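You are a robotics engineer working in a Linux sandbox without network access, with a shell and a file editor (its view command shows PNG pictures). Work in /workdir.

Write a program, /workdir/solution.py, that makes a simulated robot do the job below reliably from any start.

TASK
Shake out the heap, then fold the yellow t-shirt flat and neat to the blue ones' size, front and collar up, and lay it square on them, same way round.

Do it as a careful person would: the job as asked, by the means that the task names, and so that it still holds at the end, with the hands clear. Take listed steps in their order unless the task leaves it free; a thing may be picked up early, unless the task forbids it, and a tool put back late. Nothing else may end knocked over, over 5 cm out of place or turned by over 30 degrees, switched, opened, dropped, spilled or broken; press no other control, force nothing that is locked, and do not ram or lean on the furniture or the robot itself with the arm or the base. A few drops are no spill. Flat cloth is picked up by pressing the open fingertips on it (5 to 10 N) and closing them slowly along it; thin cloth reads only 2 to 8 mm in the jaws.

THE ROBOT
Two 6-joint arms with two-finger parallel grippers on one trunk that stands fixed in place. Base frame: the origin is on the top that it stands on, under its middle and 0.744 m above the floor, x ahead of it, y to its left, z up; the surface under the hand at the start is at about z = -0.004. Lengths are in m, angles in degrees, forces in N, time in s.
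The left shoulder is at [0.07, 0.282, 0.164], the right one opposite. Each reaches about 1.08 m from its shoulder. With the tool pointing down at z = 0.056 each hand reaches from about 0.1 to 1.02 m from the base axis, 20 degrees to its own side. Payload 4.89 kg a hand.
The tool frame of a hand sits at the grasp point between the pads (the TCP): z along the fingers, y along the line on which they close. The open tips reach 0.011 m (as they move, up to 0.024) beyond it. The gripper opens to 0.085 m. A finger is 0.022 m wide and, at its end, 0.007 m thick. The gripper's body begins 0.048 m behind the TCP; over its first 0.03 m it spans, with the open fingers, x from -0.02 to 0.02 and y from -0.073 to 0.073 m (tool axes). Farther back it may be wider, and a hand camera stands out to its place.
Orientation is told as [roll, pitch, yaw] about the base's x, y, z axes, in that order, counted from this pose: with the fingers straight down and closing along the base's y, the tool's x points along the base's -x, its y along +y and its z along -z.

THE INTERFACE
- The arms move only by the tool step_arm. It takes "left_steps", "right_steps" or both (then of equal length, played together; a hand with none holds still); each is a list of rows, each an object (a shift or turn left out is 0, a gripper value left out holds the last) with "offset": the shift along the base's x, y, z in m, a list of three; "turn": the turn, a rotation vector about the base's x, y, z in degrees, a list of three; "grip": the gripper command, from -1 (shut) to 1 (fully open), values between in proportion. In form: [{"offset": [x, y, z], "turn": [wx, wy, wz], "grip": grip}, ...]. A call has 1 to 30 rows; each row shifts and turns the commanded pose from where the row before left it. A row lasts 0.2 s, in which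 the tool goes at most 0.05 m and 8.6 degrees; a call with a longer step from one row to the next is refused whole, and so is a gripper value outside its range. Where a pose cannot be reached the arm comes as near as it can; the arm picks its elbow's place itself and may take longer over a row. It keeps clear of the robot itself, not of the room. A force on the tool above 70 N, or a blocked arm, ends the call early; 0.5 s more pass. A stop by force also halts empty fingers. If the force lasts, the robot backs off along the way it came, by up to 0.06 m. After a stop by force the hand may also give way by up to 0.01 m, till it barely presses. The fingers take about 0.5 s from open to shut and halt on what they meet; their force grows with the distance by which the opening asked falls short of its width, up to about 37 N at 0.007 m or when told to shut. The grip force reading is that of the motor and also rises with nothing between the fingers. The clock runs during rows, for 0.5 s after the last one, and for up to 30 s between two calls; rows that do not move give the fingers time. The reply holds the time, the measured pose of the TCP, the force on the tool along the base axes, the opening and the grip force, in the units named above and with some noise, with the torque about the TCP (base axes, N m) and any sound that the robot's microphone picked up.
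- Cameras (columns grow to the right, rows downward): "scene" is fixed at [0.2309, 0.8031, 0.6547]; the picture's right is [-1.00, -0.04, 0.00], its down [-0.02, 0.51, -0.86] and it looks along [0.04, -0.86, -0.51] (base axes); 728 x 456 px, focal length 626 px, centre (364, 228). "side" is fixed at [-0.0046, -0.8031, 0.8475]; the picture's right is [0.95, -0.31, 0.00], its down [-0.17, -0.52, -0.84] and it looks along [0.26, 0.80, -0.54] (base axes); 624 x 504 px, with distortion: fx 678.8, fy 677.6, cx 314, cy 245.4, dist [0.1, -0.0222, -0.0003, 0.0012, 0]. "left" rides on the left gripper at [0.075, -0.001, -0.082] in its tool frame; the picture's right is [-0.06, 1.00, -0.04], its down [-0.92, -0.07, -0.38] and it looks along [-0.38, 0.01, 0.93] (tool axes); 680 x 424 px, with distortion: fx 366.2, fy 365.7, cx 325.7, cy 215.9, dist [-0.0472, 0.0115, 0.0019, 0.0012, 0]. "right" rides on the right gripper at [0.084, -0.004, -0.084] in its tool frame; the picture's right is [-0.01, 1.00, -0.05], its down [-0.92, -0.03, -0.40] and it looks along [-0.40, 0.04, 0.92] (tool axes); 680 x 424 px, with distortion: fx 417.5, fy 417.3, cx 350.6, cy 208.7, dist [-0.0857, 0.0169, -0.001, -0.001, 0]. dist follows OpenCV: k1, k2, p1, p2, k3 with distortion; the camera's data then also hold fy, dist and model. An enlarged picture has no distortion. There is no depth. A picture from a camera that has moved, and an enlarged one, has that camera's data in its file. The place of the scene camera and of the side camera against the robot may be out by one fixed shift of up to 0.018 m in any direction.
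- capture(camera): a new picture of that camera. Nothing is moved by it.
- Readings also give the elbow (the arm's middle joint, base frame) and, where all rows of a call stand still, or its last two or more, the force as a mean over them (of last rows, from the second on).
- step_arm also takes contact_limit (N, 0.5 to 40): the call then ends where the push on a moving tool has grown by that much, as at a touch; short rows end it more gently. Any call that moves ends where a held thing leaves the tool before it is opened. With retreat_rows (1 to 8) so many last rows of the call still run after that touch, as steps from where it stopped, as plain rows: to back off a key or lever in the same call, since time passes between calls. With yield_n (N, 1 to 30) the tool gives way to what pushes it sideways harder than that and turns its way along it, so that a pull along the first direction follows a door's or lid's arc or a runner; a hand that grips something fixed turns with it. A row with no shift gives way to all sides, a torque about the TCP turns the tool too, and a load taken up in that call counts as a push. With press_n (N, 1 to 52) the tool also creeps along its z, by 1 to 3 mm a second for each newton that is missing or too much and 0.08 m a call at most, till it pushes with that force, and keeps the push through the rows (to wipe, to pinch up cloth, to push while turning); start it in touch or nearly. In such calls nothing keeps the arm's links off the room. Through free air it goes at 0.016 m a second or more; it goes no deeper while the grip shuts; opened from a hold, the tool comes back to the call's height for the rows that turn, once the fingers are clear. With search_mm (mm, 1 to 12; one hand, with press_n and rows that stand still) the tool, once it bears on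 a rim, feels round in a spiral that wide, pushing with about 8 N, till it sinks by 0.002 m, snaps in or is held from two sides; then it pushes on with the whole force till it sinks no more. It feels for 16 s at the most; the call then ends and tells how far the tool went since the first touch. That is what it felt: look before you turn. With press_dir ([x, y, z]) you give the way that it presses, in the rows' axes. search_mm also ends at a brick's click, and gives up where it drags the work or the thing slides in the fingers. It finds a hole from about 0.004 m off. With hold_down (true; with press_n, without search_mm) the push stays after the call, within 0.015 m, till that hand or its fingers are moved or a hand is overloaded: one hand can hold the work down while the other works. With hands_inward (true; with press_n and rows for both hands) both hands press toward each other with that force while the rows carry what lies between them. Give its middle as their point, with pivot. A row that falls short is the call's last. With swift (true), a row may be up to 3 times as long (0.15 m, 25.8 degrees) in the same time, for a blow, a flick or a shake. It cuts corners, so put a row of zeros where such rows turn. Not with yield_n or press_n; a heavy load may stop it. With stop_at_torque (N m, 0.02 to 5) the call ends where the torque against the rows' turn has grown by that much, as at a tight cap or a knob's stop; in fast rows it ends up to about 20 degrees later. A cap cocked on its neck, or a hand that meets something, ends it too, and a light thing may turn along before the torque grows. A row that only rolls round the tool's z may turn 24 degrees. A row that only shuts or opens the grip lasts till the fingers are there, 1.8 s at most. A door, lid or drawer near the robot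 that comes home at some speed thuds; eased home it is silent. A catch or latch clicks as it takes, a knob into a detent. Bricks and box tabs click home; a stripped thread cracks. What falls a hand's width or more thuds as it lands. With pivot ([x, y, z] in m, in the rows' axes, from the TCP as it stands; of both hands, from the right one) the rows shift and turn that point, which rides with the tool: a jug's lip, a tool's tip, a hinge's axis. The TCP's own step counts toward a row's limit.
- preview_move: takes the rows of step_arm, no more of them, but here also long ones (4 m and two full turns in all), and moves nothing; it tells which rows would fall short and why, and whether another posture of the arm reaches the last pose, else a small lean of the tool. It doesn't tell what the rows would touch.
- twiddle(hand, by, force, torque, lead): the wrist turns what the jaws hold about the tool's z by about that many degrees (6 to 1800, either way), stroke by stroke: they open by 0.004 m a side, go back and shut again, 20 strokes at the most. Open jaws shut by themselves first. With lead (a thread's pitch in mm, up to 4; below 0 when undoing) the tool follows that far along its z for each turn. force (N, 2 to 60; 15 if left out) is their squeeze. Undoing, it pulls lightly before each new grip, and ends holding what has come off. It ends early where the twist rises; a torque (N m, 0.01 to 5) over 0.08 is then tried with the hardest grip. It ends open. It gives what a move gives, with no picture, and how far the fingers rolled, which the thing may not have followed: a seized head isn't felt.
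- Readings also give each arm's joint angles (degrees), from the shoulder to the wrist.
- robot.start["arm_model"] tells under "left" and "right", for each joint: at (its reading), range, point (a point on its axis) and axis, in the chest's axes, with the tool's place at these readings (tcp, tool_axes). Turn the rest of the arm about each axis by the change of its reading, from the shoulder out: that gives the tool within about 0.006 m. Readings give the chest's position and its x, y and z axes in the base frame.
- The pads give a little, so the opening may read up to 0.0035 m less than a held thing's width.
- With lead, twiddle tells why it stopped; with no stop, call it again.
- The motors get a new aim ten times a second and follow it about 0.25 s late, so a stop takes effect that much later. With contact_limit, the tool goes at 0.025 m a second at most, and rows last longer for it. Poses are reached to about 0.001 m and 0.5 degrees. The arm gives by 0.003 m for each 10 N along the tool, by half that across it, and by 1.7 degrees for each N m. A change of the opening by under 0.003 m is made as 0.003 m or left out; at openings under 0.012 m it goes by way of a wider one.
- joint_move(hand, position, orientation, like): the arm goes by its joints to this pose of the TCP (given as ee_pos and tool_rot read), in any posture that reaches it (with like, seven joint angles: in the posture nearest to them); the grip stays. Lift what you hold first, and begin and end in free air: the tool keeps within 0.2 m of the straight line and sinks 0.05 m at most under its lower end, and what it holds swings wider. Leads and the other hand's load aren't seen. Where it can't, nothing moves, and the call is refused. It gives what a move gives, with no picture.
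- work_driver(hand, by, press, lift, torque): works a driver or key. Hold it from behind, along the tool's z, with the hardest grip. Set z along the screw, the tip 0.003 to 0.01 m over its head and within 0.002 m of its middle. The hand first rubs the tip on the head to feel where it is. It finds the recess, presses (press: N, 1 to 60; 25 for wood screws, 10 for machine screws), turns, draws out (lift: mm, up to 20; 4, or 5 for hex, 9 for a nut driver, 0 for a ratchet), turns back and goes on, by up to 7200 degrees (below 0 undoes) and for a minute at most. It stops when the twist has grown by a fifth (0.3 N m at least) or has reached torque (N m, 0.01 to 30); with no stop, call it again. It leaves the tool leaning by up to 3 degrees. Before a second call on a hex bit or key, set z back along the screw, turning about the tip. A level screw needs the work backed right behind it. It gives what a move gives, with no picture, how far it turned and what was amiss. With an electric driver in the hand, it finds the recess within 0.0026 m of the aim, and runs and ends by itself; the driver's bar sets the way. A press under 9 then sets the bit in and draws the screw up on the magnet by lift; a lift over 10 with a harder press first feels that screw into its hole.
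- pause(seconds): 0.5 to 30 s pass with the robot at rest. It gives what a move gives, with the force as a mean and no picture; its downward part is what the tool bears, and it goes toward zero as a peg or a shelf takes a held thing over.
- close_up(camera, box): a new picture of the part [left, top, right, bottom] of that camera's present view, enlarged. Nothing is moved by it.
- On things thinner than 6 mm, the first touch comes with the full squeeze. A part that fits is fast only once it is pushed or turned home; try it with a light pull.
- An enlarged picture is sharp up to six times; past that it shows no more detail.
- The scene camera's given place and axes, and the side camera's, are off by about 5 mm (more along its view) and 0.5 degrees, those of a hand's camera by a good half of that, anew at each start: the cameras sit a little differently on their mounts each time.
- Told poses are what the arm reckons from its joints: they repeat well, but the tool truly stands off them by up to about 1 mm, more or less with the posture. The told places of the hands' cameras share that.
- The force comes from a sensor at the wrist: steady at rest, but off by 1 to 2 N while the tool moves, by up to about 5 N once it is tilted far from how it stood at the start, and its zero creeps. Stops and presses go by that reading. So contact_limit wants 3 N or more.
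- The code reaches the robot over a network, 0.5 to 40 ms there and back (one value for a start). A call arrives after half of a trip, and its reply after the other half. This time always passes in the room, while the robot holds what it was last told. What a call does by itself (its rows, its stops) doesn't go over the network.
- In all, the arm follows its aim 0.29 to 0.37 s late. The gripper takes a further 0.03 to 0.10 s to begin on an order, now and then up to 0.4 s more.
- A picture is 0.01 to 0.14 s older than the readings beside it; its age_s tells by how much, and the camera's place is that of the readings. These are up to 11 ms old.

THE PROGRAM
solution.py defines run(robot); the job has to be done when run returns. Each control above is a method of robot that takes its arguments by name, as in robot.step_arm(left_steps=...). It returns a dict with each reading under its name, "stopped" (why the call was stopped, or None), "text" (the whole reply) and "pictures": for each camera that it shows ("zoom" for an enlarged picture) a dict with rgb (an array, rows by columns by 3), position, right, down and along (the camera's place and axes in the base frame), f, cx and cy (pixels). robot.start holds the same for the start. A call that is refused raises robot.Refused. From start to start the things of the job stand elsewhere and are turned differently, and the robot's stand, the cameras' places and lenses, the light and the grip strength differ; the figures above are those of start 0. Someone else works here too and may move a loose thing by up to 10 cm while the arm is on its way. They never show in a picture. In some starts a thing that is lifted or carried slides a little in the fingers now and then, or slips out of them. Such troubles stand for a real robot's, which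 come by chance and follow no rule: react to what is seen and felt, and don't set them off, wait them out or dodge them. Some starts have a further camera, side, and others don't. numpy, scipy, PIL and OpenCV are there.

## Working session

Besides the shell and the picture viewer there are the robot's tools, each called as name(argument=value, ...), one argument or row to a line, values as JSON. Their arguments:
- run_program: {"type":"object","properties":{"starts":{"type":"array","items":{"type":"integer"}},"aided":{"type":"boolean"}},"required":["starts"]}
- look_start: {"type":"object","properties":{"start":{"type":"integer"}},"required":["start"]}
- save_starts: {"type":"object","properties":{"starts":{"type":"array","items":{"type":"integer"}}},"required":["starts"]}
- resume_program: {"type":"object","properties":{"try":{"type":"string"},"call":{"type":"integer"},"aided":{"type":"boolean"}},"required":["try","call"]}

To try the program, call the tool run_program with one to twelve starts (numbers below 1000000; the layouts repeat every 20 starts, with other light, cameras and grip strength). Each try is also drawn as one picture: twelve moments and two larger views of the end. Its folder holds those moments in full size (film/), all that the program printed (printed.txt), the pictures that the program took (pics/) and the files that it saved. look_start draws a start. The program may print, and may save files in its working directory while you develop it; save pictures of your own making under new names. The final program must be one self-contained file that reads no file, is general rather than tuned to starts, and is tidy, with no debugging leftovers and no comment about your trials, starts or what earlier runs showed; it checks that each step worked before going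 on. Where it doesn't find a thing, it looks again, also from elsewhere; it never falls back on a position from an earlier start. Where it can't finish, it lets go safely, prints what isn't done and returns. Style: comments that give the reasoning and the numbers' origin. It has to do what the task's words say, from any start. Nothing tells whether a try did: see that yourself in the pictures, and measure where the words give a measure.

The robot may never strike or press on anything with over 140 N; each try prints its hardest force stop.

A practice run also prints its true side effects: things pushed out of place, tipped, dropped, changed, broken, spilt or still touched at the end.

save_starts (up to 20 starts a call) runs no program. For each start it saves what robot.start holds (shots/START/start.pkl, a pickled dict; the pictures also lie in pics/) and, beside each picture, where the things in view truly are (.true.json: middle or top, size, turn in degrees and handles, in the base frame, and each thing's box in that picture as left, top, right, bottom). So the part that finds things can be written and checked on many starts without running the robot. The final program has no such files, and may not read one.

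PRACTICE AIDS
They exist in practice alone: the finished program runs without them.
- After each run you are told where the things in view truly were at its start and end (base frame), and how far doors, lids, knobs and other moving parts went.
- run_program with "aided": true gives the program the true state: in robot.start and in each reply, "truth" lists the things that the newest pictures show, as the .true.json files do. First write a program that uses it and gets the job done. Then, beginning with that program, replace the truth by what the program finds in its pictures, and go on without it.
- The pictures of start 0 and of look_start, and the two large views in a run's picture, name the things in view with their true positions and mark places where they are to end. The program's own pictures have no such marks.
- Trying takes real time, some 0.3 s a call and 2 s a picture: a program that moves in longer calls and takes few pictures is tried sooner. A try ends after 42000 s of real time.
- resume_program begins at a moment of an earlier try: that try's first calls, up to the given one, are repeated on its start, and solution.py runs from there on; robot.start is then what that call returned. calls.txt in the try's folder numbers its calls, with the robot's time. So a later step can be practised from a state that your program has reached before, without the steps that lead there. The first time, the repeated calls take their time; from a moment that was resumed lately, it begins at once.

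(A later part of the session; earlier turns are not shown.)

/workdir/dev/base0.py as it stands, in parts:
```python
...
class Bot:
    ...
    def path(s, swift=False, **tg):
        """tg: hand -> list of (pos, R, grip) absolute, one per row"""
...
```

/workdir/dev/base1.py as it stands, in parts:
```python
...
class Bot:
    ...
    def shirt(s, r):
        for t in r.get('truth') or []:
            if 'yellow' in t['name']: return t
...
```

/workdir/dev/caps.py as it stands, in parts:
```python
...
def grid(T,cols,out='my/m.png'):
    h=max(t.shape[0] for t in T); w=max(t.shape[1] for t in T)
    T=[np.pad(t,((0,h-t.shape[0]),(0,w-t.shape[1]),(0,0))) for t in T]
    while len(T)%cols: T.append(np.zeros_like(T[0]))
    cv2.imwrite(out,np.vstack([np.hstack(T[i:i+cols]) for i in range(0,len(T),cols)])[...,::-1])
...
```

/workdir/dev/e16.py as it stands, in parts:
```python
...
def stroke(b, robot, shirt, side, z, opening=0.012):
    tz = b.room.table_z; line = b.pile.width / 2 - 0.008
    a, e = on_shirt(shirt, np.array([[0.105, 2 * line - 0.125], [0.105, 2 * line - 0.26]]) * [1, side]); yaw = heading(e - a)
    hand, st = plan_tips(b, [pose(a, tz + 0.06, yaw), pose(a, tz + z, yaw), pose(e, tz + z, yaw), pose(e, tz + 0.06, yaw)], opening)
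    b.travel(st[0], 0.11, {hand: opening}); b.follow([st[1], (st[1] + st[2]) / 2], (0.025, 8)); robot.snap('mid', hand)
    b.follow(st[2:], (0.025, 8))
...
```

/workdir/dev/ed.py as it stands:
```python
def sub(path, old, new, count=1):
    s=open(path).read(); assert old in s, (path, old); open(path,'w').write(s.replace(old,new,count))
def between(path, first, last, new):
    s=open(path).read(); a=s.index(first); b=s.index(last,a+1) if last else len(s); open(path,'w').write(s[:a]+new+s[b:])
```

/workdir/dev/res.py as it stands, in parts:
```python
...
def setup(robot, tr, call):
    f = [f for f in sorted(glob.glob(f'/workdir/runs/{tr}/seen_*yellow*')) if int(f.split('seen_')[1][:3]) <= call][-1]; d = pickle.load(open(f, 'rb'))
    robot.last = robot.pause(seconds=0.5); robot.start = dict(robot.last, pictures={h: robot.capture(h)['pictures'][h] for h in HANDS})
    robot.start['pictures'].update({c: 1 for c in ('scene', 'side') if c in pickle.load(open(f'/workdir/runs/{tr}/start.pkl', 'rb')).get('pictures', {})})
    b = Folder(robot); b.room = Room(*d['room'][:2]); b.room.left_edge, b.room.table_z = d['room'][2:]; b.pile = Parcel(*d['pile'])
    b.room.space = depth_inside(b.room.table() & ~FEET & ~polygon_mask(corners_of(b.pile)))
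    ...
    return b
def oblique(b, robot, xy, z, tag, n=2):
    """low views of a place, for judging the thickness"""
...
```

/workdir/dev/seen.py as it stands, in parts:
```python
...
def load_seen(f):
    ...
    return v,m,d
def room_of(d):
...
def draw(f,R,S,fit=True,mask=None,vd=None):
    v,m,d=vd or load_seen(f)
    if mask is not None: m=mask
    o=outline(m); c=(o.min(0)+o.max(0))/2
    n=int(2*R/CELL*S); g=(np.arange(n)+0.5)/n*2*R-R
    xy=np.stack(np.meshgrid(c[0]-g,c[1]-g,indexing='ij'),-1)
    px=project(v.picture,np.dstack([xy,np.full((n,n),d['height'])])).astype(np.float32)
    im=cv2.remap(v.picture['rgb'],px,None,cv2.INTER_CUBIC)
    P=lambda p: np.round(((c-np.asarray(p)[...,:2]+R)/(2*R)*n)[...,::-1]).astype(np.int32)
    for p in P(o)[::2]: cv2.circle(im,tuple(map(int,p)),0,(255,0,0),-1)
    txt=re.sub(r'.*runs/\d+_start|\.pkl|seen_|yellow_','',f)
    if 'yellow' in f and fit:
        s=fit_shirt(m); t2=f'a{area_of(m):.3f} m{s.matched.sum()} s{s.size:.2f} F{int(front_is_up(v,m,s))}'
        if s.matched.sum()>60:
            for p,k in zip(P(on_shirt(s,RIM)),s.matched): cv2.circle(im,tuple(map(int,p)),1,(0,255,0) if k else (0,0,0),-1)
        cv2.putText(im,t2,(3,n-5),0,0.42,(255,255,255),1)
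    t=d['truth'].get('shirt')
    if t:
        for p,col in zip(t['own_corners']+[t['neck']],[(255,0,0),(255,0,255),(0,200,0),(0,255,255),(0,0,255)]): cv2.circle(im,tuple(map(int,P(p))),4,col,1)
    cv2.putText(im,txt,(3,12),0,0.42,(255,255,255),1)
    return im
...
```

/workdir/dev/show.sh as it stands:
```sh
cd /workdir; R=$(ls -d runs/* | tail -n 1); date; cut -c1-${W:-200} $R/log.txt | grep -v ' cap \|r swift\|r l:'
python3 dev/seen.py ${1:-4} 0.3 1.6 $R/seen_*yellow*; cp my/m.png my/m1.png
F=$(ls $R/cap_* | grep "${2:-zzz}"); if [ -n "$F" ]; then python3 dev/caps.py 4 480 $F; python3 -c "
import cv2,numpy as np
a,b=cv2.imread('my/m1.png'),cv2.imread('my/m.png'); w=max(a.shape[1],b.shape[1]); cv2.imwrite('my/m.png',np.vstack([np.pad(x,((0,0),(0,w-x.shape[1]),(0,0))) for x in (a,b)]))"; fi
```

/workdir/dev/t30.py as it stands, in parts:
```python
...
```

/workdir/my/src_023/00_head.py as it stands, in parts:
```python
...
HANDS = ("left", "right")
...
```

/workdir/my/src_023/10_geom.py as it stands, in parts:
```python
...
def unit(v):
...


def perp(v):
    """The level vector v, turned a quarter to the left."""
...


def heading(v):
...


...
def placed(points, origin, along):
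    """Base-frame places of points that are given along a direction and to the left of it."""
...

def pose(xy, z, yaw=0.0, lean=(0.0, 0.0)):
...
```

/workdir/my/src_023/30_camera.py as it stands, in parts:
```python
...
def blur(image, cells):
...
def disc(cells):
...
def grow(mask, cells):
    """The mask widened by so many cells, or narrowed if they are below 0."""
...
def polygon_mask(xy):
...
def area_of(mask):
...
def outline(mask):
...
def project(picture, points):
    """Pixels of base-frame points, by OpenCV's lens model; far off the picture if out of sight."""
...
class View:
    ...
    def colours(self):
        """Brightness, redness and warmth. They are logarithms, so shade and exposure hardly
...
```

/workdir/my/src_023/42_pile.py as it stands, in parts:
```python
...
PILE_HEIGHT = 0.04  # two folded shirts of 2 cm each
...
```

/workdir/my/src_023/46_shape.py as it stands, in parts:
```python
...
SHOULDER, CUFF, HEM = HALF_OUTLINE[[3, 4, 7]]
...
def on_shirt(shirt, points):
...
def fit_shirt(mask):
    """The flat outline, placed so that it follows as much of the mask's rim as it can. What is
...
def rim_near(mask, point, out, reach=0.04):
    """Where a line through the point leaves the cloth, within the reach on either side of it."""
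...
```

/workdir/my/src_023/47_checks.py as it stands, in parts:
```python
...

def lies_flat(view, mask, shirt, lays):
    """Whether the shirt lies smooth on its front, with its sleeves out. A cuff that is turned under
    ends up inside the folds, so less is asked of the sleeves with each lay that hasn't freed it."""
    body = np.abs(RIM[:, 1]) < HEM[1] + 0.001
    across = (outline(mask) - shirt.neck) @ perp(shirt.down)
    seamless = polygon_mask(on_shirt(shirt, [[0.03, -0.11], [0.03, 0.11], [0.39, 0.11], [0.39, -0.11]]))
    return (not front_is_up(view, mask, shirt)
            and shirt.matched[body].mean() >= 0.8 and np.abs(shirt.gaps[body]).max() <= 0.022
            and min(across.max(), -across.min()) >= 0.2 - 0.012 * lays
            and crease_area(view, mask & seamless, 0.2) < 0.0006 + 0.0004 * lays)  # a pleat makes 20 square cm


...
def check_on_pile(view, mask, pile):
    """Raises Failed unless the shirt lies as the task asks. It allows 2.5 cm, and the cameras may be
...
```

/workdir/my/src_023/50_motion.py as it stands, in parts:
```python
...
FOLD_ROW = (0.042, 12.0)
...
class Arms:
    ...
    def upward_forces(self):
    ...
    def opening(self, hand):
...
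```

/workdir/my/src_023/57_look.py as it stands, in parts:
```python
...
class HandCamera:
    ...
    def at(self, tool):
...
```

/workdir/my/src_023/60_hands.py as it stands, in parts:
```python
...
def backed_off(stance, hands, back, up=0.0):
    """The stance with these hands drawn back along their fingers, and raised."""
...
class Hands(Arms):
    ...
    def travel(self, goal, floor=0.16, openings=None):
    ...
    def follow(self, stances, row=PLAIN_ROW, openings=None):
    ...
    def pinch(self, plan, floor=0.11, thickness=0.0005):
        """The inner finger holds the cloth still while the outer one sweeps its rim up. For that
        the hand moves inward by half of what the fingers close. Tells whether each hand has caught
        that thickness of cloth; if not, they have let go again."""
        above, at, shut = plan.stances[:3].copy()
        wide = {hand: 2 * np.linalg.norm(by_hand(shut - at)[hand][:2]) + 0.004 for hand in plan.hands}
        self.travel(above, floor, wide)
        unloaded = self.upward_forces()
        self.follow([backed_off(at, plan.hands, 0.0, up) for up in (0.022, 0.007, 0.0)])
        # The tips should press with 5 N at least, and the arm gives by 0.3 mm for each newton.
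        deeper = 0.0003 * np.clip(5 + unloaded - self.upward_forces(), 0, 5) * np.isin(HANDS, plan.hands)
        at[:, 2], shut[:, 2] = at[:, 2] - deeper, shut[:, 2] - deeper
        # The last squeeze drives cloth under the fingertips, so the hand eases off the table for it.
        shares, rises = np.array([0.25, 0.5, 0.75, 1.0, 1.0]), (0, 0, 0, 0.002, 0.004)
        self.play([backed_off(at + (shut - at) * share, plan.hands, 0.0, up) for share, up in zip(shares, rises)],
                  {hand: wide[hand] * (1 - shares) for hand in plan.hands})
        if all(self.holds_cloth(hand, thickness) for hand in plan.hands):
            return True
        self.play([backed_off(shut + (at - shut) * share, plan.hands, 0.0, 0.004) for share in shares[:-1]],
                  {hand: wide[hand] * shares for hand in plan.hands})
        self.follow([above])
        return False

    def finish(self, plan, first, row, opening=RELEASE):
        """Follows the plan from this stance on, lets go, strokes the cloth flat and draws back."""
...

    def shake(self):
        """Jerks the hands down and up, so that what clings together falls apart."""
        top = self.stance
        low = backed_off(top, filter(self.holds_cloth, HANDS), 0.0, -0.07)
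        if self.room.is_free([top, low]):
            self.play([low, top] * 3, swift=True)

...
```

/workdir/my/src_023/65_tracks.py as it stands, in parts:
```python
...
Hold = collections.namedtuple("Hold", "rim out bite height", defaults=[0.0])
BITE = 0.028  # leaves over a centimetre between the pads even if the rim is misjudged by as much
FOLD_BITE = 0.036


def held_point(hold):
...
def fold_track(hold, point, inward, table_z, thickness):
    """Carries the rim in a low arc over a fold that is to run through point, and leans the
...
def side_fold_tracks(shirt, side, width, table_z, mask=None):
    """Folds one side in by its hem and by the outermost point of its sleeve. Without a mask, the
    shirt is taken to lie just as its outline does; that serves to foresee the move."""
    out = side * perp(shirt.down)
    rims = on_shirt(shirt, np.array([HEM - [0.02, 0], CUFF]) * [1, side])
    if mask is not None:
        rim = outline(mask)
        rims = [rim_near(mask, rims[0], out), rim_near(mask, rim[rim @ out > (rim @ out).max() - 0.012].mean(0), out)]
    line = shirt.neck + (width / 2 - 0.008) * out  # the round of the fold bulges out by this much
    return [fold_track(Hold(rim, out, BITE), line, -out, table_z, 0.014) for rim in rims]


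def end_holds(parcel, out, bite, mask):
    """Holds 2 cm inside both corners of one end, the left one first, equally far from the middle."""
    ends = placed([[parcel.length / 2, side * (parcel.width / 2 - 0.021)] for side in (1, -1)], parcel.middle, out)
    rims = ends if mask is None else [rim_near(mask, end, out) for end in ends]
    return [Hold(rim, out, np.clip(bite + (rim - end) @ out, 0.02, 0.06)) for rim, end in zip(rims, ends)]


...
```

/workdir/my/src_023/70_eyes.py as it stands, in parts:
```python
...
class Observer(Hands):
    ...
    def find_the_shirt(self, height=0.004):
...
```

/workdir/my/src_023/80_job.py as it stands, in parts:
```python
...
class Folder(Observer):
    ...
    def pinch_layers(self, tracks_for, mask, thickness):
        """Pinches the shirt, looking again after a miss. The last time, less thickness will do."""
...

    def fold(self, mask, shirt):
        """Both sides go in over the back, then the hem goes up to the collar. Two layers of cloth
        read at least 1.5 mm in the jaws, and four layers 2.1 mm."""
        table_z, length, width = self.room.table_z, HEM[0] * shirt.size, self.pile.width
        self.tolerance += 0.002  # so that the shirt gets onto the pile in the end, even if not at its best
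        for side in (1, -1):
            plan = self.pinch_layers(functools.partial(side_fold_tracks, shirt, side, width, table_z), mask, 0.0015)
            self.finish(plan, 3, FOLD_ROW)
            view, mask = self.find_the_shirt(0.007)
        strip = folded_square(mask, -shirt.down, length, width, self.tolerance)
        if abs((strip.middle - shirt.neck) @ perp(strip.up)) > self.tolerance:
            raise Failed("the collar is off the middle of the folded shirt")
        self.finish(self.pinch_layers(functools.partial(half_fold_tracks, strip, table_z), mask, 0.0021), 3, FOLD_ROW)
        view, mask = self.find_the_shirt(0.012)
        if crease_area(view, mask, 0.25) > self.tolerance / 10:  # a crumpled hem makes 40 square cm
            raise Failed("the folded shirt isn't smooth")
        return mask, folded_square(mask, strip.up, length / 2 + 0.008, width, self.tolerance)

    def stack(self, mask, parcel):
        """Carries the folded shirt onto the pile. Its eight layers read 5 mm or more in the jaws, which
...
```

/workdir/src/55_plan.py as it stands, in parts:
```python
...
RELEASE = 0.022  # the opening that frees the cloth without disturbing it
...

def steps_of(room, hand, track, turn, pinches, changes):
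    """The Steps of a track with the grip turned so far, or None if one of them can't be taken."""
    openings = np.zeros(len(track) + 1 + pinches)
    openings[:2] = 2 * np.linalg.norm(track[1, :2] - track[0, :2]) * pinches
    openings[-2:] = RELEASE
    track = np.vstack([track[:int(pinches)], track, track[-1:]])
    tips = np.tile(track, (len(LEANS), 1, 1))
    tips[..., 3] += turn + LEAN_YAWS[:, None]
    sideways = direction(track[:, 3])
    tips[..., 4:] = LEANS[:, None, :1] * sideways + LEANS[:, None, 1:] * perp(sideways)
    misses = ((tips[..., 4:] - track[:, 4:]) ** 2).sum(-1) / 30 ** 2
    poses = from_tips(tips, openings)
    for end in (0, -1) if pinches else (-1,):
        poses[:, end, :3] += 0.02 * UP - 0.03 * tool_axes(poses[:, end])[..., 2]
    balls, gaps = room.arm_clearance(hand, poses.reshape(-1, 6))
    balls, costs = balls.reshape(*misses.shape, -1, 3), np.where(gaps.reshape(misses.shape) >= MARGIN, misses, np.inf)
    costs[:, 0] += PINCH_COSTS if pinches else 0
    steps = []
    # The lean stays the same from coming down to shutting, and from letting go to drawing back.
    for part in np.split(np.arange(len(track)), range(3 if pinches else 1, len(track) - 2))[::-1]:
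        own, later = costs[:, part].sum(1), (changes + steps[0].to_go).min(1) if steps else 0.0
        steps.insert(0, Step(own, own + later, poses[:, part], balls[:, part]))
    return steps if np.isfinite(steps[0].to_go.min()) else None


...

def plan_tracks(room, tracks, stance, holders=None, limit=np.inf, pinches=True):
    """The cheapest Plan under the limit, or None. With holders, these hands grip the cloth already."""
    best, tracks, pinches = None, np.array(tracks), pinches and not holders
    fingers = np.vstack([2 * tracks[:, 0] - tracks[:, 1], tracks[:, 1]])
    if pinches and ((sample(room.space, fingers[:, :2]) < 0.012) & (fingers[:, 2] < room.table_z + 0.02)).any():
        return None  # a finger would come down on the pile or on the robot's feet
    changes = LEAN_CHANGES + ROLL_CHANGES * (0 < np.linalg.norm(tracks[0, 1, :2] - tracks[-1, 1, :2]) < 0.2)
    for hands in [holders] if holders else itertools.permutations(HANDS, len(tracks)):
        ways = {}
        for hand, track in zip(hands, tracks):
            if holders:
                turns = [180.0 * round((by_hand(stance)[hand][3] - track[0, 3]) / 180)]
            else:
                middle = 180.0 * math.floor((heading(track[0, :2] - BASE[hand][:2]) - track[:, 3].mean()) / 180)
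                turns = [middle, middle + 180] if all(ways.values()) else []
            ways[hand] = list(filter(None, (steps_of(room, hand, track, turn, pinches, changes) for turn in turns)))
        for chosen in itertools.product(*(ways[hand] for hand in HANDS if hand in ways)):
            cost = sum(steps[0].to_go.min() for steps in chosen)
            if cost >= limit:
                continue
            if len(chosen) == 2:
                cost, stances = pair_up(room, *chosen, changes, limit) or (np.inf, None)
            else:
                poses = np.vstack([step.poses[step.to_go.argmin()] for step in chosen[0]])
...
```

```bash
cd /workdir && python3 - <<'EOF'
import sys; sys.path.insert(0,'dev')
from ed import *
f='src/55_plan.py'
sub(f,'''def steps_of(room, hand, track, turn, pinches, changes):
    """The Steps of a track with the grip turned so far, or None if one of them can't be taken."""
    openings = np.zeros(len(track) + 1 + pinches)
    openings[:2] = 2 * np.linalg.norm(track[1, :2] - track[0, :2]) * pinches
''','''def steps_of(room, hand, track, turn, pinches, opening, changes):
    """The Steps of a track with the grip turned so far, or None if one of them can't be taken."""
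    openings = np.full(len(track) + 1 + pinches, opening)
    openings[:2] += 2 * np.linalg.norm(track[1, :2] - track[0, :2]) * pinches
''')
sub(f,'''def plan_tracks(room, tracks, stance, holders=None, limit=np.inf, pinches=True):
    """The cheapest Plan under the limit, or None. With holders, these hands grip the cloth already."""
    best, tracks, pinches = None, np.array(tracks), pinches and not holders
''','''def plan_tracks(room, tracks, stance, holders=None, limit=np.inf, opening=0.0):
    """The cheapest Plan under the limit, or None. The tracks begin with a pinch, unless the holders
    grip the cloth already, or the fingers keep an opening."""
    best, tracks, pinches = None, np.array(tracks), not (holders or opening)
''')
sub(f,'turn, pinches, changes) for','turn, pinches, opening, changes) for')
f='src/60_hands.py'
sub(f,'''        self.follow([backed_off(at, plan.hands, 0.0, up) for up in (0.022, 0.007, 0.0)])
        # The tips should press with 5 N at least, and the arm gives by 0.3 mm for each newton.
        deeper = 0.0003 * np.clip(5 + unloaded - self.upward_forces(), 0, 5) * np.isin(HANDS, plan.hands)
        at[:, 2], shut[:, 2] = at[:, 2] - deeper, shut[:, 2] - deeper
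''','''        # The tips should press with 5 N at least, and the arm gives by 0.3 mm for each newton.
        for heights in ((0.022, 0.007, 0.0), [0.0], [0.0]):
            self.follow([backed_off(at, plan.hands, 0.0, up) for up in heights])
            lacking = np.clip(5 + unloaded - self.upward_forces(), 0, 5) * np.isin(HANDS, plan.hands)
            at[:, 2], shut[:, 2] = at[:, 2] - 0.0003 * lacking, shut[:, 2] - 0.0003 * lacking
            if lacking.max() < 3:
                break
''')
sub(f,'''    def shake(self):''','''    def stroke(self, track):
        """Brushes the fingertips along a track, if a hand can get there."""
        plan = plan_tracks(self.room, [track], self.stance, opening=RELEASE)
        if plan:
            self.travel(plan.stances[0], 0.09, {plan.hands[0]: RELEASE})
            self.follow(plan.stances[1:], (0.03, 8.0))

    def shake(self):''')
f='src/65_tracks.py'
sub(f,'''    line = shirt.neck + (width / 2 - 0.008) * out  # the round of the fold bulges out by this much
    return [fold_track(Hold(rim, out, BITE), line, -out, table_z, 0.014) for rim in rims]
''','''    return [fold_track(Hold(rim, out, BITE), shirt.neck + (width / 2 - BULGE) * out, -out, table_z, 0.014) for rim in rims]


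def cuff_track(shirt, side, top, width=None):
    """Strokes out along a sleeve, which turns back a cuff that lies on it. With a width, that side
    is folded in. Before that, the cuff's corner is to be met near the armpit, and then higher up."""
    points = np.array([[0.14, 0.09], [0.1, 0.265]] if width is None else [[0.105, 0.11], [0.105, 0.245]]) * shirt.size
    if width is not None:
        points[:, 1] = width - 2 * BULGE - points[:, 1]
    start, end = placed(points * [1, side], shirt.neck, shirt.down)
    return np.array([pose(xy, z, heading(end - start)) for xy, z in ((start, top + 0.045), (start, top), (end, top))])
''')
sub(f,'FOLD_BITE = 0.036\n','FOLD_BITE = 0.036\nBULGE = 0.008  # how far the round of a side fold stands out beyond its line\n')
f='src/80_job.py'
sub(f,'''        for side in (1, -1):
            plan = self.pinch_layers(functools.partial(side_fold_tracks, shirt, side, width, table_z), mask, 0.0015)
            self.finish(plan, 3, FOLD_ROW)
            view, mask = self.find_the_shirt(0.007)
''','''        for side, height in ((1, 0.014), (-1, 0.018)):
            mask = self.fold_side(mask, shirt, side, height)
''')
sub(f,'''    def fold(self, mask, shirt):''','''    def fold_side(self, mask, shirt, side, height):
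        """A cuff that is turned over would make a lump. It is stroked out while it lies on top, which
        is either before the fold or after it. Any lower, the fingers would drag the shirt along."""
        table_z, width = self.room.table_z, self.pile.width
        if not sleeve_is_out(mask, shirt, side):
            self.stroke(cuff_track(shirt, side, table_z + 0.011))
            mask = self.find_the_shirt()[1]
        plan = self.pinch_layers(functools.partial(side_fold_tracks, shirt, side, width, table_z), mask, 0.0012)
        self.finish(plan, 3, FOLD_ROW, 0.04)
        if not sleeve_is_out(mask, shirt, side):
            self.stroke(cuff_track(shirt, side, table_z + height, width))
        return self.find_the_shirt(0.007)[1]

    def fold(self, mask, shirt):''')
f='src/47_checks.py'
sub(f,'''def lies_flat''','''def sleeve_is_out(mask, shirt, side):
    return np.linalg.norm(outline(mask) - on_shirt(shirt, CUFF * [1, side]), axis=1).min() < 0.015


def lies_flat''')
EOF
cat > dev/e17.py <<'EOF'
def dev_run(robot):
    b = setup(robot, *RES)
    v, mask = b.find_the_shirt(); shirt = fit_shirt(mask)
    try:
        b.stack(*b.fold(mask, shirt))
        check_on_pile(*b.find_the_shirt(PILE_HEIGHT + 0.015), b.pile)
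    finally: oblique(b, robot, b.pile.middle, 0.04, 'obl')
EOF
echo "RES=('023_start92',55)" > dev/r.py; sh dev/build.sh dev/res.py dev/e17.py dev/r.py
```

```text
(no output)
```

resume_program(
  try="023_start92",
  call=55,
  aided=true,
)

```text
start 92: the program ran to its end; ended at 151 s after 15 calls; force stops 0; side effects: none; picture: runs/026_start92/film.png
truly, at the start (base frame, m): yellow t-shirt middle [0.223, -0.007, 0.026], its own corners (two of the hem, then the upper outer ends) [[0.191, -0.019, 0.004], [0.217, -0.026, -0.003], [0.283, -0.092, -0.003], [0.194, 0.092, -0.002]], the middle of its top edge [0.266, 0.011, -0.002], 21% lying open; folded blue t-shirt middle [0.441, -0.254, 0.026]; folded blue t-shirt middle [0.437, -0.246, 0.006]
truly, at the end (base frame, m): yellow t-shirt middle [0.287, 0.125, 0.0], its own corners (two of the hem, then the upper outer ends) [[0.251, 0.389, 0.013], [0.524, 0.247, 0.012], [0.447, -0.077, 0.004], [0.094, 0.131, -0.003]], the middle of its top edge [0.193, -0.044, -0.002], 95% lying open; folded blue t-shirt middle [0.441, -0.254, 0.026]; folded blue t-shirt middle [0.437, -0.246, 0.006]
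```

```bash
cd /workdir && R=$(ls -d runs/* | tail -n 1); python3 dev/ends.py $R; python3 dev/t30.py; sh dev/show.sh 4 obl
```

```text
026_start92/seen_005_  | 169 211 162 163 160 | 165 220 164 164 165 | neck [5. 9.] cuffs [ 111. -176.  113.  184.] z 34
026_start92/seen_011_  | 317 336 278 275 265 | 118 113  52  56  49 | neck [-24. 119.] cuffs [  55. -124.   91.  284.] z 27
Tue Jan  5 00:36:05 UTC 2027
[    3  133.9 #5] >> fold [[0.311, -0.073], [0.428, 0.904], 1.022, '<(168,)>', '<(168,)>']
[   23  145.6 #11] !! fold Failed("the shirt's rim isn't where its shape has it")
[   28  150.8 #15] EXC Traceback (most recent call last):
  File "solution.py", line 1689, in run
    G.get('dev_run', _run)(robot)
    ~~~~~~~~~~~~~~~~~~~~~~^^^^^^^
  File "solution.py", line 1725, in dev_run
    b.stack(*b.fold(mask, shirt))
             ~~~~~~^^^^^^^^^^^^^
  File "solution.py", line 1665, in g
    try: r = f(*a, **k)
             ~^^^^^^^^^
  File "solution.py", line 1560, in fold
    mask = self.fold_side(mask, shirt, side, height)
  File "solution.py", line 1548, in fold_side
    plan = self.pinch_layers(functools.partial(side_fold_tracks, shirt, side, width, table_z), mask, 0.0012)
  File "solution.py", line 1533, in pinch_layers
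    plan = plan_tracks(self.room, tracks_for(mask), self.stance)
                                  ~~~~~~~~~~^^^^^^
  File "solution.py", line 1121, in side_fold_tracks
    rims = [rim_near(mask, rims[0], out), rim_near(mask, rim[rim @ out > (rim @ out).max() - 0.012].mean(0), out)]
            ~~~~~~~~^^^^^^^^^^^^^^^^^^^^
  File "solution.py", line 563, in rim_near
    raise Failed("the shirt's rim isn't where its shape has it")
<run_path>.Failed: the shirt's rim isn't where its shape has it

[   28  150.8 #15] ENDTraceback (most recent call last):
  File "/workdir/dev/ends.py", line 21, in <module>
    grid(T,4)
    ~~~~^^^^^
  File "/workdir/dev/caps.py", line 19, in grid
    h=max(t.shape[0] for t in T); w=max(t.shape[1] for t in T)
ValueError: max() iterable argument is empty
```

View /workdir/my/m.png

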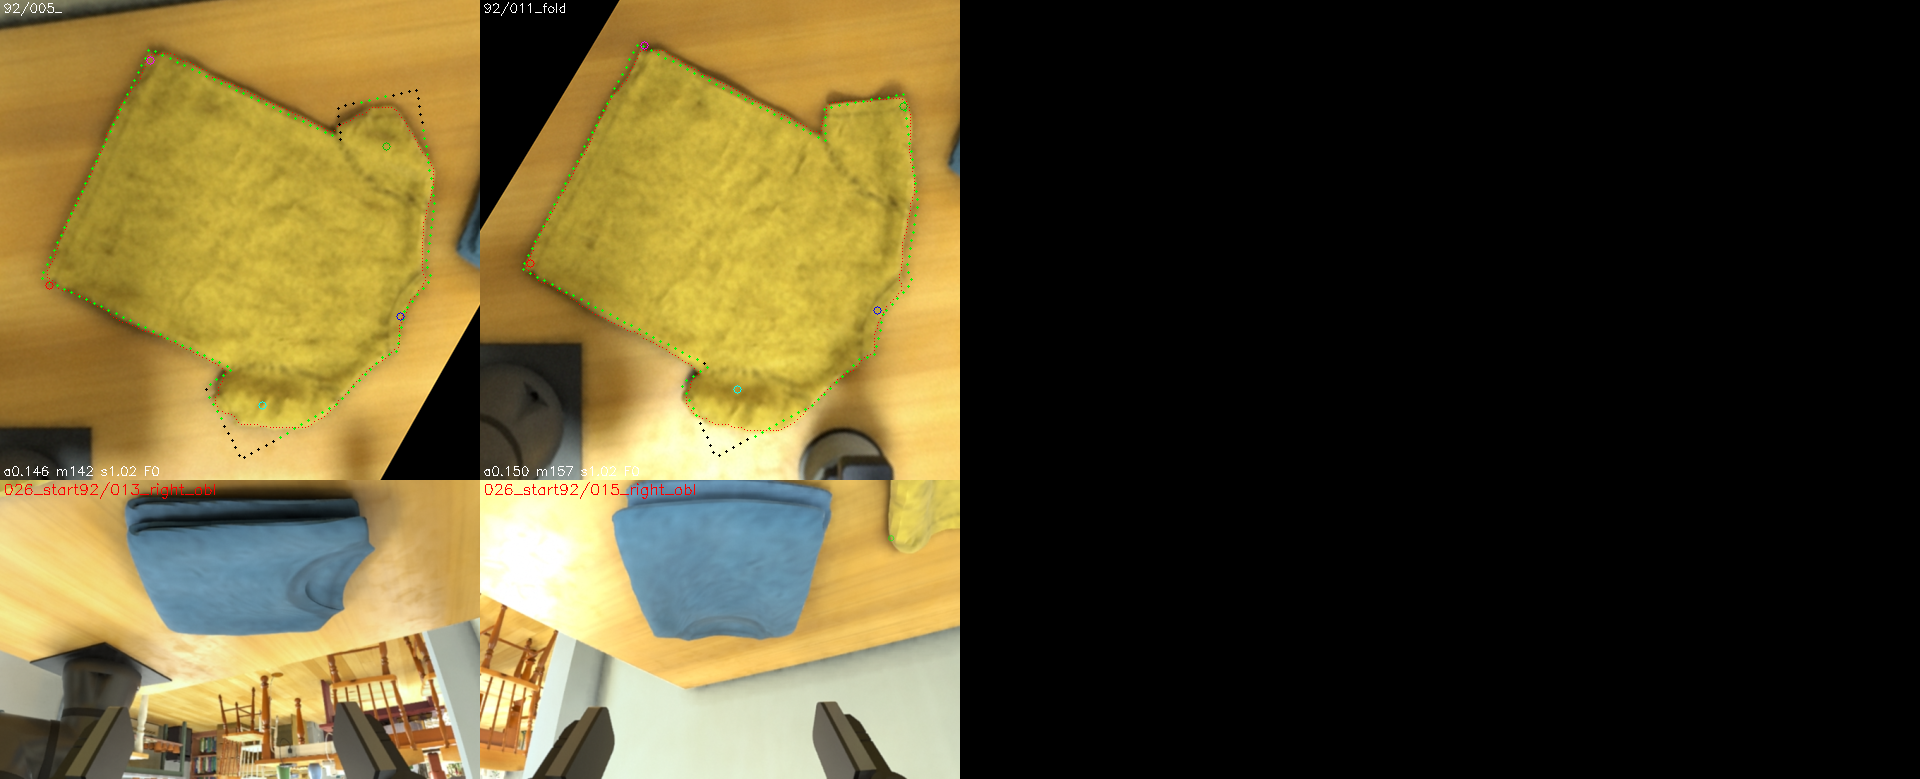

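```bash
cd /workdir && python3 - <<'EOF'
import sys; sys.path.insert(0,'dev')
from ed import *
f='src/60_hands.py'
between(f,'    def stroke','    def shake','''    def stroke(self, tracks):
        """Brushes the fingertips along their tracks, if the hands can get there."""
        plan = plan_tracks(self.room, tracks, self.stance, opening=RELEASE)
        if plan:
            self.travel(plan.stances[0], 0.09, {hand: RELEASE for hand in plan.hands})
            self.follow(plan.stances[[1, 1, 2, 3]], (0.03, 8.0))

''')
f='src/65_tracks.py'
between(f,'def cuff_track','def end_holds','''def stroke_track(shirt, side, points, top):
    """Comes down on the first of two points on one side of the shirt, and goes level to the second."""
    start, end = on_shirt(shirt, np.multiply(points, [1, side]))
    return [pose(xy, z, heading(shirt.down) + 90) for xy, z in ((start, top + 0.045), (start, top), (end, top))]


def smoothing_tracks(shirt, side, table_z):
    """One hand holds the flat shirt down, and the other strokes from the chest out along a sleeve.
    It passes near the armpit, where the corner of a cuff lies if it has fallen back on the sleeve."""
    return [stroke_track(shirt, side, [[0.14, 0.08], [0.1, 0.26]], table_z + 0.008),
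            stroke_track(shirt, side, [[0.15, -0.125]] * 2, table_z - 0.001)]


def cuff_tracks(shirt, side, width, top):
    """Strokes along the sleeve of a side that is folded in, from its seam to its end."""
    mirror = (width - 2 * BULGE) / shirt.size
    return [stroke_track(shirt, side, [[CUFF[0], mirror - 0.11], [CUFF[0], mirror - 0.24]], top)]


''')
f='src/80_job.py'
sub(f,'''        if not sleeve_is_out(mask, shirt, side):
            self.stroke(cuff_track(shirt, side, table_z + 0.011))
            mask = self.find_the_shirt()[1]
''','')
sub(f,'self.stroke(cuff_track(shirt, side, table_z + height, width))','self.stroke(cuff_tracks(shirt, side, width, table_z + height))')
sub('dev/e17.py','''    try:
''','''    for side in (1, -1):
        if not sleeve_is_out(mask, shirt, side): b.stroke(smoothing_tracks(shirt, side, b.room.table_z))
        v, mask = b.find_the_shirt(); shirt = fit_shirt(mask)
    try:
''')
EOF
sh dev/build.sh dev/res.py dev/e17.py dev/r.py
```

```text
(no output)
```

resume_program(
  try="023_start92",
  call=55,
  aided=true,
)

```text
start 92: the program ran to its end; ended at 175 s after 29 calls; force stops 0; side effects: none; picture: runs/027_start92/film.png
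truly, at the start (base frame, m): yellow t-shirt middle [0.223, -0.007, 0.026], its own corners (two of the hem, then the upper outer ends) [[0.191, -0.019, 0.004], [0.217, -0.026, -0.003], [0.283, -0.092, -0.003], [0.194, 0.092, -0.002]], the middle of its top edge [0.266, 0.011, -0.002], 21% lying open; folded blue t-shirt middle [0.441, -0.254, 0.026]; folded blue t-shirt middle [0.437, -0.246, 0.006]
truly, at the end (base frame, m): yellow t-shirt middle [0.558, 0.036, 0.008], its own corners (two of the hem, then the upper outer ends) [[0.459, 0.201, 0.004], [0.609, 0.26, 0.012], [0.696, -0.03, -0.003], [0.611, -0.049, 0.009]], the middle of its top edge [0.561, -0.105, 0.022], 55% lying open; folded blue t-shirt middle [0.441, -0.254, 0.026]; folded blue t-shirt middle [0.437, -0.246, 0.006]
```

```bash
cd /workdir && R=$(ls -d runs/* | tail -n 1); python3 dev/ends.py $R; python3 dev/t30.py; sh dev/show.sh 4 obl
```

```text
027_start92/seen_005_  | 167 211 162 164 161 | 165 220 164 164 165 | neck [5. 9.] cuffs [ 111. -176.  113.  184.] z 34
027_start92/seen_009_  |  46 107 188 160   0 | 136 238 201 125  81 | neck [ 42. -73.] cuffs [ 146. -204.   83.  -75.] z 47
027_start92/seen_015_  |   0   0  53  46   0 | 198 343 348 260 189 | neck [  71. -216.] cuffs [ 186. -322.   98. -197.] z 47
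027_start92/seen_025_  |   0   0   0  36   0 | 229 328 348 267 189 | neck [  78. -239.] cuffs [ 204. -329.  150. -261.] z 57
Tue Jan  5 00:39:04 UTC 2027
[   63  151.8 #15] >> fold [[0.568, -0.159], [-0.207, 0.978], 0.935, '<(168,)>', '<(168,)>']
[   90  159.1 #19] == pinch True cpu 0.0
[  129  169.7 #25] !! fold Failed("the hands can't reach the shirt where it lies")
[  134  175.1 #29] EXC Traceback (most recent call last):
  File "solution.py", line 1695, in run
    G.get('dev_run', _run)(robot)
    ~~~~~~~~~~~~~~~~~~~~~~^^^^^^^
  File "solution.py", line 1734, in dev_run
    b.stack(*b.fold(mask, shirt))
             ~~~~~~^^^^^^^^^^^^^
  File "solution.py", line 1671, in g
    try: r = f(*a, **k)
             ~^^^^^^^^^
  File "solution.py", line 1566, in fold
    mask = self.fold_side(mask, shirt, side, height)
  File "solution.py", line 1554, in fold_side
    plan = self.pinch_layers(functools.partial(side_fold_tracks, shirt, side, width, table_z), mask, 0.0012)
  File "solution.py", line 1544, in pinch_layers
    raise Failed("the hands can't reach the shirt where it lies")
<run_path>.Failed: the hands can't reach the shirt where it lies

[  134  175.1 #29] ENDTraceback (most recent call last):
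  File "/workdir/dev/ends.py", line 21, in <module>
    grid(T,4)
    ~~~~^^^^^
  File "/workdir/dev/caps.py", line 19, in grid
    h=max(t.shape[0] for t in T); w=max(t.shape[1] for t in T)
ValueError: max() iterable argument is empty
```

View /workdir/my/m.png

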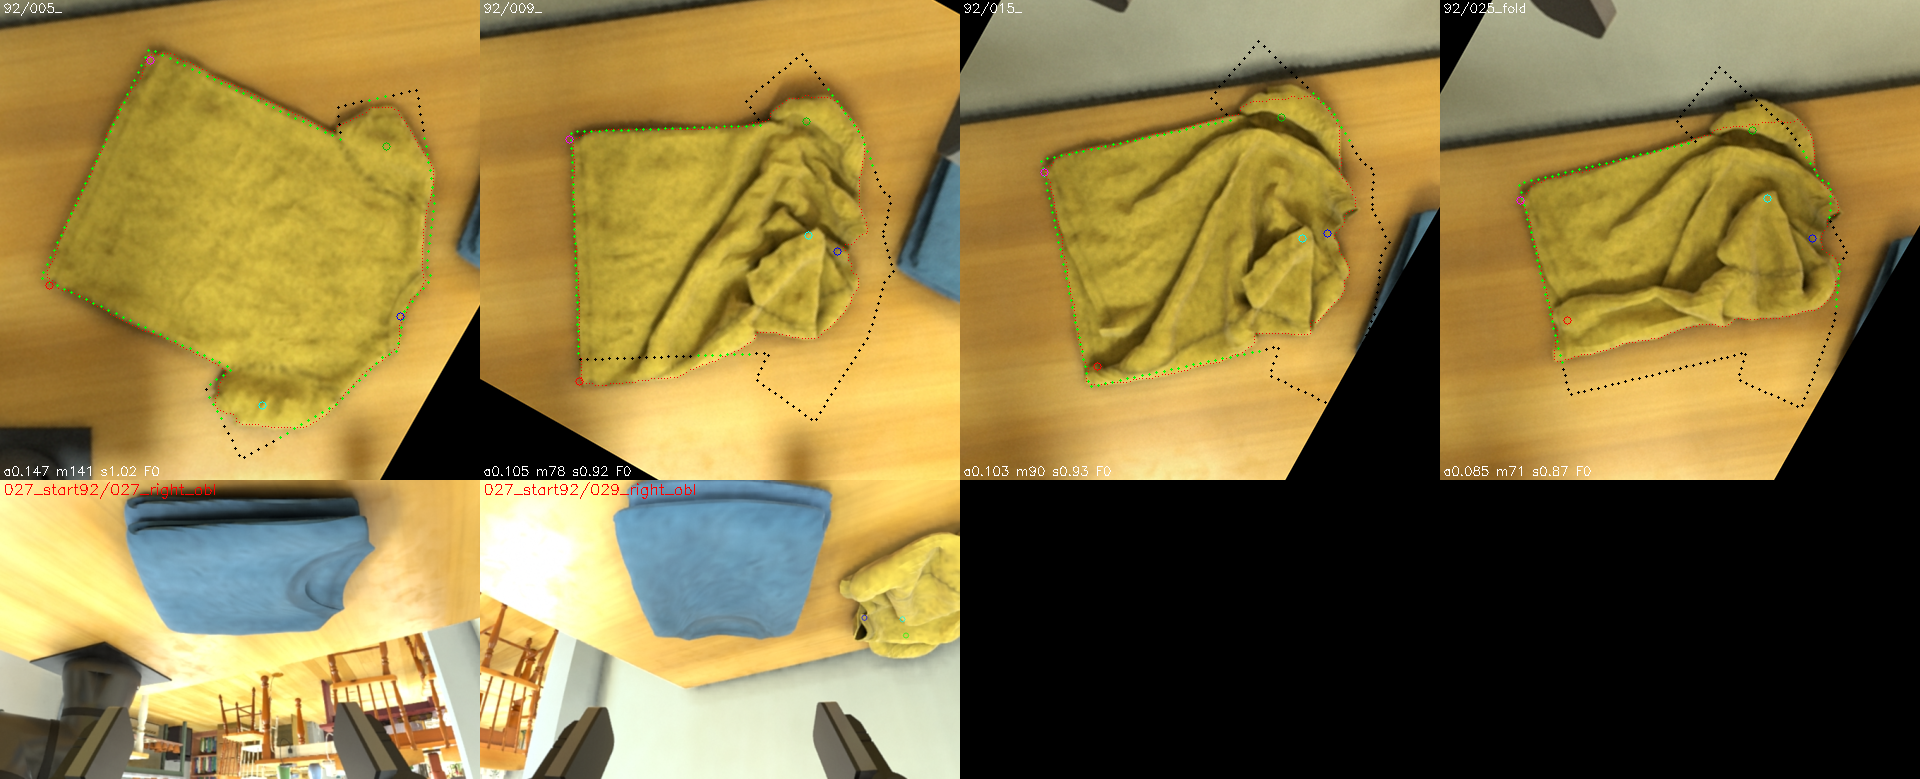

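```bash
cd /workdir && sed -n 4,16p runs/027_start92/log.txt | cut -c1-220; python3 - <<'EOF'
exec(open('/workdir/dev/seen.py').read().split("if __name__")[0])
v,m,d=load_seen(glob.glob('runs/027_start92/seen_005*')[0]); s=fit_shirt(m); room=room_of(d)
tr=smoothing_tracks(s,1,room.table_z); plan=plan_tracks(room,tr,d['stance'],opening=RELEASE); print(np.array(tr),plan)
EOF
```

```text
[    3  133.9 #5]   cap left  [[0.344, 0.374, 0.017], [0.625, 0.248, 0.012], [0.518, -0.048, -0.003], [0.194, 0.108, -0.003]] [0.305, -0.065, -0.002] 0.93 0.029
[    5  136.8 #6]   8r swift=True l:[0.2987,0.0916,0.0736] F[-0.1,0.0,0.9] o22.4 r:[0.4922,0.0109,0.0639] F[0.5,-0.4,0.3] o22.0
[   25  140.1 #7]   12r l:[0.116,0.1333,0.0785] F[8.5,-2.7,-0.2] o22.4 r:[0.4897,0.0119,0.0677] F[-7.6,2.7,-1.3] o22.4
[   36  142.6 #8]   8r swift=True l:[0.4539,0.1131,0.5361] F[0.5,-0.4,0.4] o85.3 r:[0.4927,-0.1702,0.2496] F[0.3,0.7,-1.0] o22.0
[   37  142.6 #9]   cap left  [[0.233, 0.256, 0.013], [0.535, 0.269, 0.012], [0.558, -0.028, -0.003], [0.415, -0.03, 0.035]] [0.395, -0.066, 0.019] 0.66 0.042
[   39  145.3 #10]   7r swift=True l:[0.2918,0.0122,0.0689] F[-1.6,0.0,0.6] o22.4 r:[0.4797,0.0057,0.0747] F[0.0,0.8,-0.8] o22.0
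[   53  148.2 #11]   11r l:[0.2863,0.0172,0.073] F[-1.2,0.3,-0.3] o22.4 r:[0.6413,-0.0261,0.0787] F[0.3,1.0,-0.5] o22.0
[   60  150.2 #12]   6r swift=True l:[0.4536,0.1166,0.3753] F[0.1,0.3,-0.1] o85.3 r:[0.4923,-0.1693,0.2496] F[0.6,-0.7,-0.7] o22.0
[   61  150.2 #13]   cap left  [[0.371, 0.187, 0.002], [0.613, 0.253, 0.012], [0.682, -0.043, -0.003], [0.531, -0.069, 0.024]] [0.537, -0.101, 0.022] 0.66 0.042
[   62  151.8 #14]   2r swift=True l:[0.5508,0.1054,0.4556] F[-0.6,-0.1,-0.1] o85.3 r:[0.4923,-0.1696,0.2496] F[0.6,-0.5,-0.9] o22.0
[   63  151.8 #15]   cap left  [[0.371, 0.187, 0.002], [0.613, 0.253, 0.012], [0.682, -0.043, -0.003], [0.531, -0.069, 0.024]] [0.537, -0.101, 0.022] 0.66 0.042
[   63  151.8 #15] >> fold [[0.568, -0.159], [-0.207, 0.978], 0.935, '<(168,)>', '<(168,)>']
[   65  155.0 #16]   10r swift=True l:[0.3477,0.1961,0.0699] F[-0.9,0.2,1.0] o48.4 r:[0.3661,0.083,0.0681] F[1.3,1.4,0.4] o48.0
[[[  0.299   0.091   0.048 154.639   0.      0.   ]
  [  0.299   0.091   0.003 154.639   0.      0.   ]
  [  0.115   0.133   0.003 154.639   0.      0.   ]]

 [[  0.492   0.011   0.039 154.639   0.      0.   ]
  [  0.492   0.011  -0.006 154.639   0.      0.   ]
  [  0.492   0.011  -0.006 154.639   0.      0.   ]]] Plan(cost=np.float64(0.0), hands=('left', 'right'), stances=array([[[  0.299,   0.091,   0.073, -25.361,  -0.   ,   0.   ],
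        [  0.492,   0.011,   0.064, -25.361,  -0.   ,   0.   ]],

       [[  0.299,   0.091,   0.028, -25.361,  -0.   ,   0.   ],
        [  0.492,   0.011,   0.019, -25.361,  -0.   ,   0.   ]],

       [[  0.115,   0.133,   0.028, -25.361,  -0.   ,   0.   ],
        [  0.492,   0.011,   0.019, -25.361,  -0.   ,   0.   ]],

       [[  0.115,   0.133,   0.078, -25.361,  -0.   ,   0.   ],
        [  0.492,   0.011,   0.069, -25.361,  -0.   ,   0.   ]]]))
```

```bash
cd /workdir && cat > dev/t31.py <<'EOF'
exec(open('/workdir/dev/seen.py').read().split("if __name__")[0])
T=[]
for f in sorted(glob.glob('runs/01[1-5]_*/seen_*yellow_lay_flat*')+glob.glob('runs/023_*/seen_*yellow_lay_flat*')+glob.glob('runs/021_*/seen_*')):
    try: v,m,d=load_seen(f)
    except Exception as e: continue
    if area_of(m)<0.125 or 'shirt' not in d['truth']: continue
    s=fit_shirt(m)
    if not lies_flat(v,m,s,3): continue
    c=(np.array(d['truth']['shirt']['own_corners'])[2:]); rel=(c[:,:2]-s.neck)@np.array([s.down,perp(s.down)]).T
    sh=cv2.morphologyEx(blur(v.colours()[...,0],1.0),cv2.MORPH_BLACKHAT,disc(7))
    for side in (1,-1):
        if sleeve_is_out(m,s,side): continue
        k=np.argmax(rel[:,1]*side); n=160; R=0.1; g=(np.arange(n)+0.5)/n*2*R-R
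        loc=np.stack(np.meshgrid(0.11+g,side*(0.175+g),indexing='ij'),-1); xy=placed(loc,s.neck,s.down)
        im=cv2.remap(v.picture['rgb'],project(v.picture,np.dstack([xy,np.full((n,n),d['height'])])).astype(np.float32),None,cv2.INTER_CUBIC)
        P=lambda p:(int((abs(p[1])-0.075)*800),int((p[0]-0.01)*800))
        cv2.circle(im,P(rel[k]),3,(0,0,255),1)
        reg=polygon_mask(on_shirt(s,np.array([[0.05,0.1],[0.17,0.1],[0.17,0.26],[0.05,0.26]])*[1,side]))&grow(m,-5)
        a=area_of((sh>0.25)&reg)*1e4
        cv2.putText(im,f"{f[6:8]}/{f[14:26].replace('/seen','')} z{1000*(c[k,2]-d['room'][3]):.0f}",(3,12),0,0.4,(255,255,255),1)
        cv2.putText(im,f"{a:.1f}",(3,152),0,0.5,(255,255,255),1); T.append((a,im))
grid([t[1] for t in sorted(T,key=lambda t:-t[0])],12)
EOF
python3 dev/t31.py
```

```text
(no output)
```

View /workdir/my/m.png

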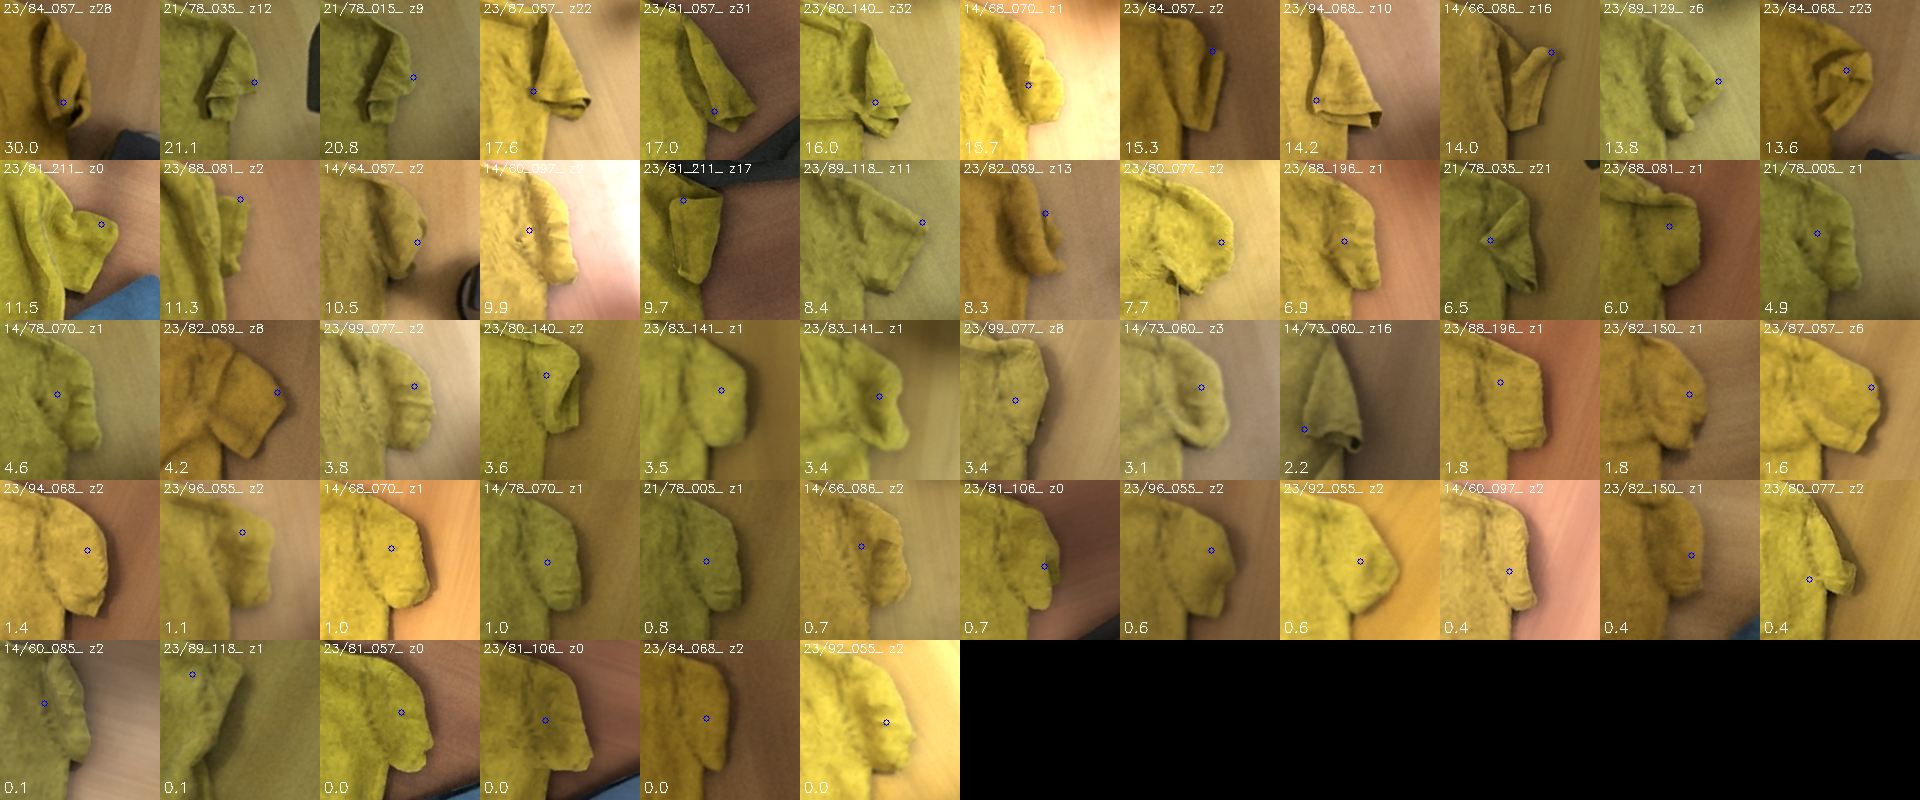

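```bash
cd /workdir && python3 - <<'EOF'
import sys; sys.path.insert(0,'dev')
from ed import *
f='src/60_hands.py'
between(f,'    def stroke','    def shake','''    def stroke(self, track):
        """Brushes the fingertips along a track, if a hand can get there."""
        plan = plan_tracks(self.room, [track], self.stance, opening=RELEASE)
        if plan:
            self.travel(plan.stances[0], 0.09, {plan.hands[0]: RELEASE})
            self.follow(plan.stances[1:], (0.03, 8.0))

''')
f='src/65_tracks.py'
between(f,'def stroke_track','def end_holds','''def cuff_track(shirt, side, mask, top, width=None):
    """Strokes out along a sleeve, which turns back a cuff that lies on it. The fingers rise toward
    the end, or they might drag the shirt along. The mask is that of the flat shirt; with a width,
    this side has been folded in since."""
    across = side * perp(shirt.down)
    # A cuff that has fallen onto the flat shirt points to the armpit, one that was under it to the chest.
    out = unit(across - (0.25 if width is None else 0.0) * shirt.down)
    bend = rim_near(mask, on_shirt(shirt, CUFF * [1, side]), out, 0.15)
    points = bend + np.outer([-0.1, -0.1, -0.025, 0.035], out)
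    if width is not None:
        points -= 2 * np.outer((points - shirt.neck) @ across - (width / 2 - BULGE), across)
    return [pose(xy, top + up, heading(out)) for xy, up in zip(points, (0.045, 0, 0, 0.016))]


''')
f='src/80_job.py'
sub(f,'self.stroke(cuff_tracks(shirt, side, width, table_z + height))','self.stroke(cuff_track(shirt, side, mask, table_z + height, width))')
sub('dev/e17.py','b.stroke(smoothing_tracks(shirt, side, b.room.table_z))','b.stroke(cuff_track(shirt, side, mask, b.room.table_z + 0.012))')
EOF
sh dev/build.sh dev/res.py dev/e17.py dev/r.py
```

```text
(no output)
```

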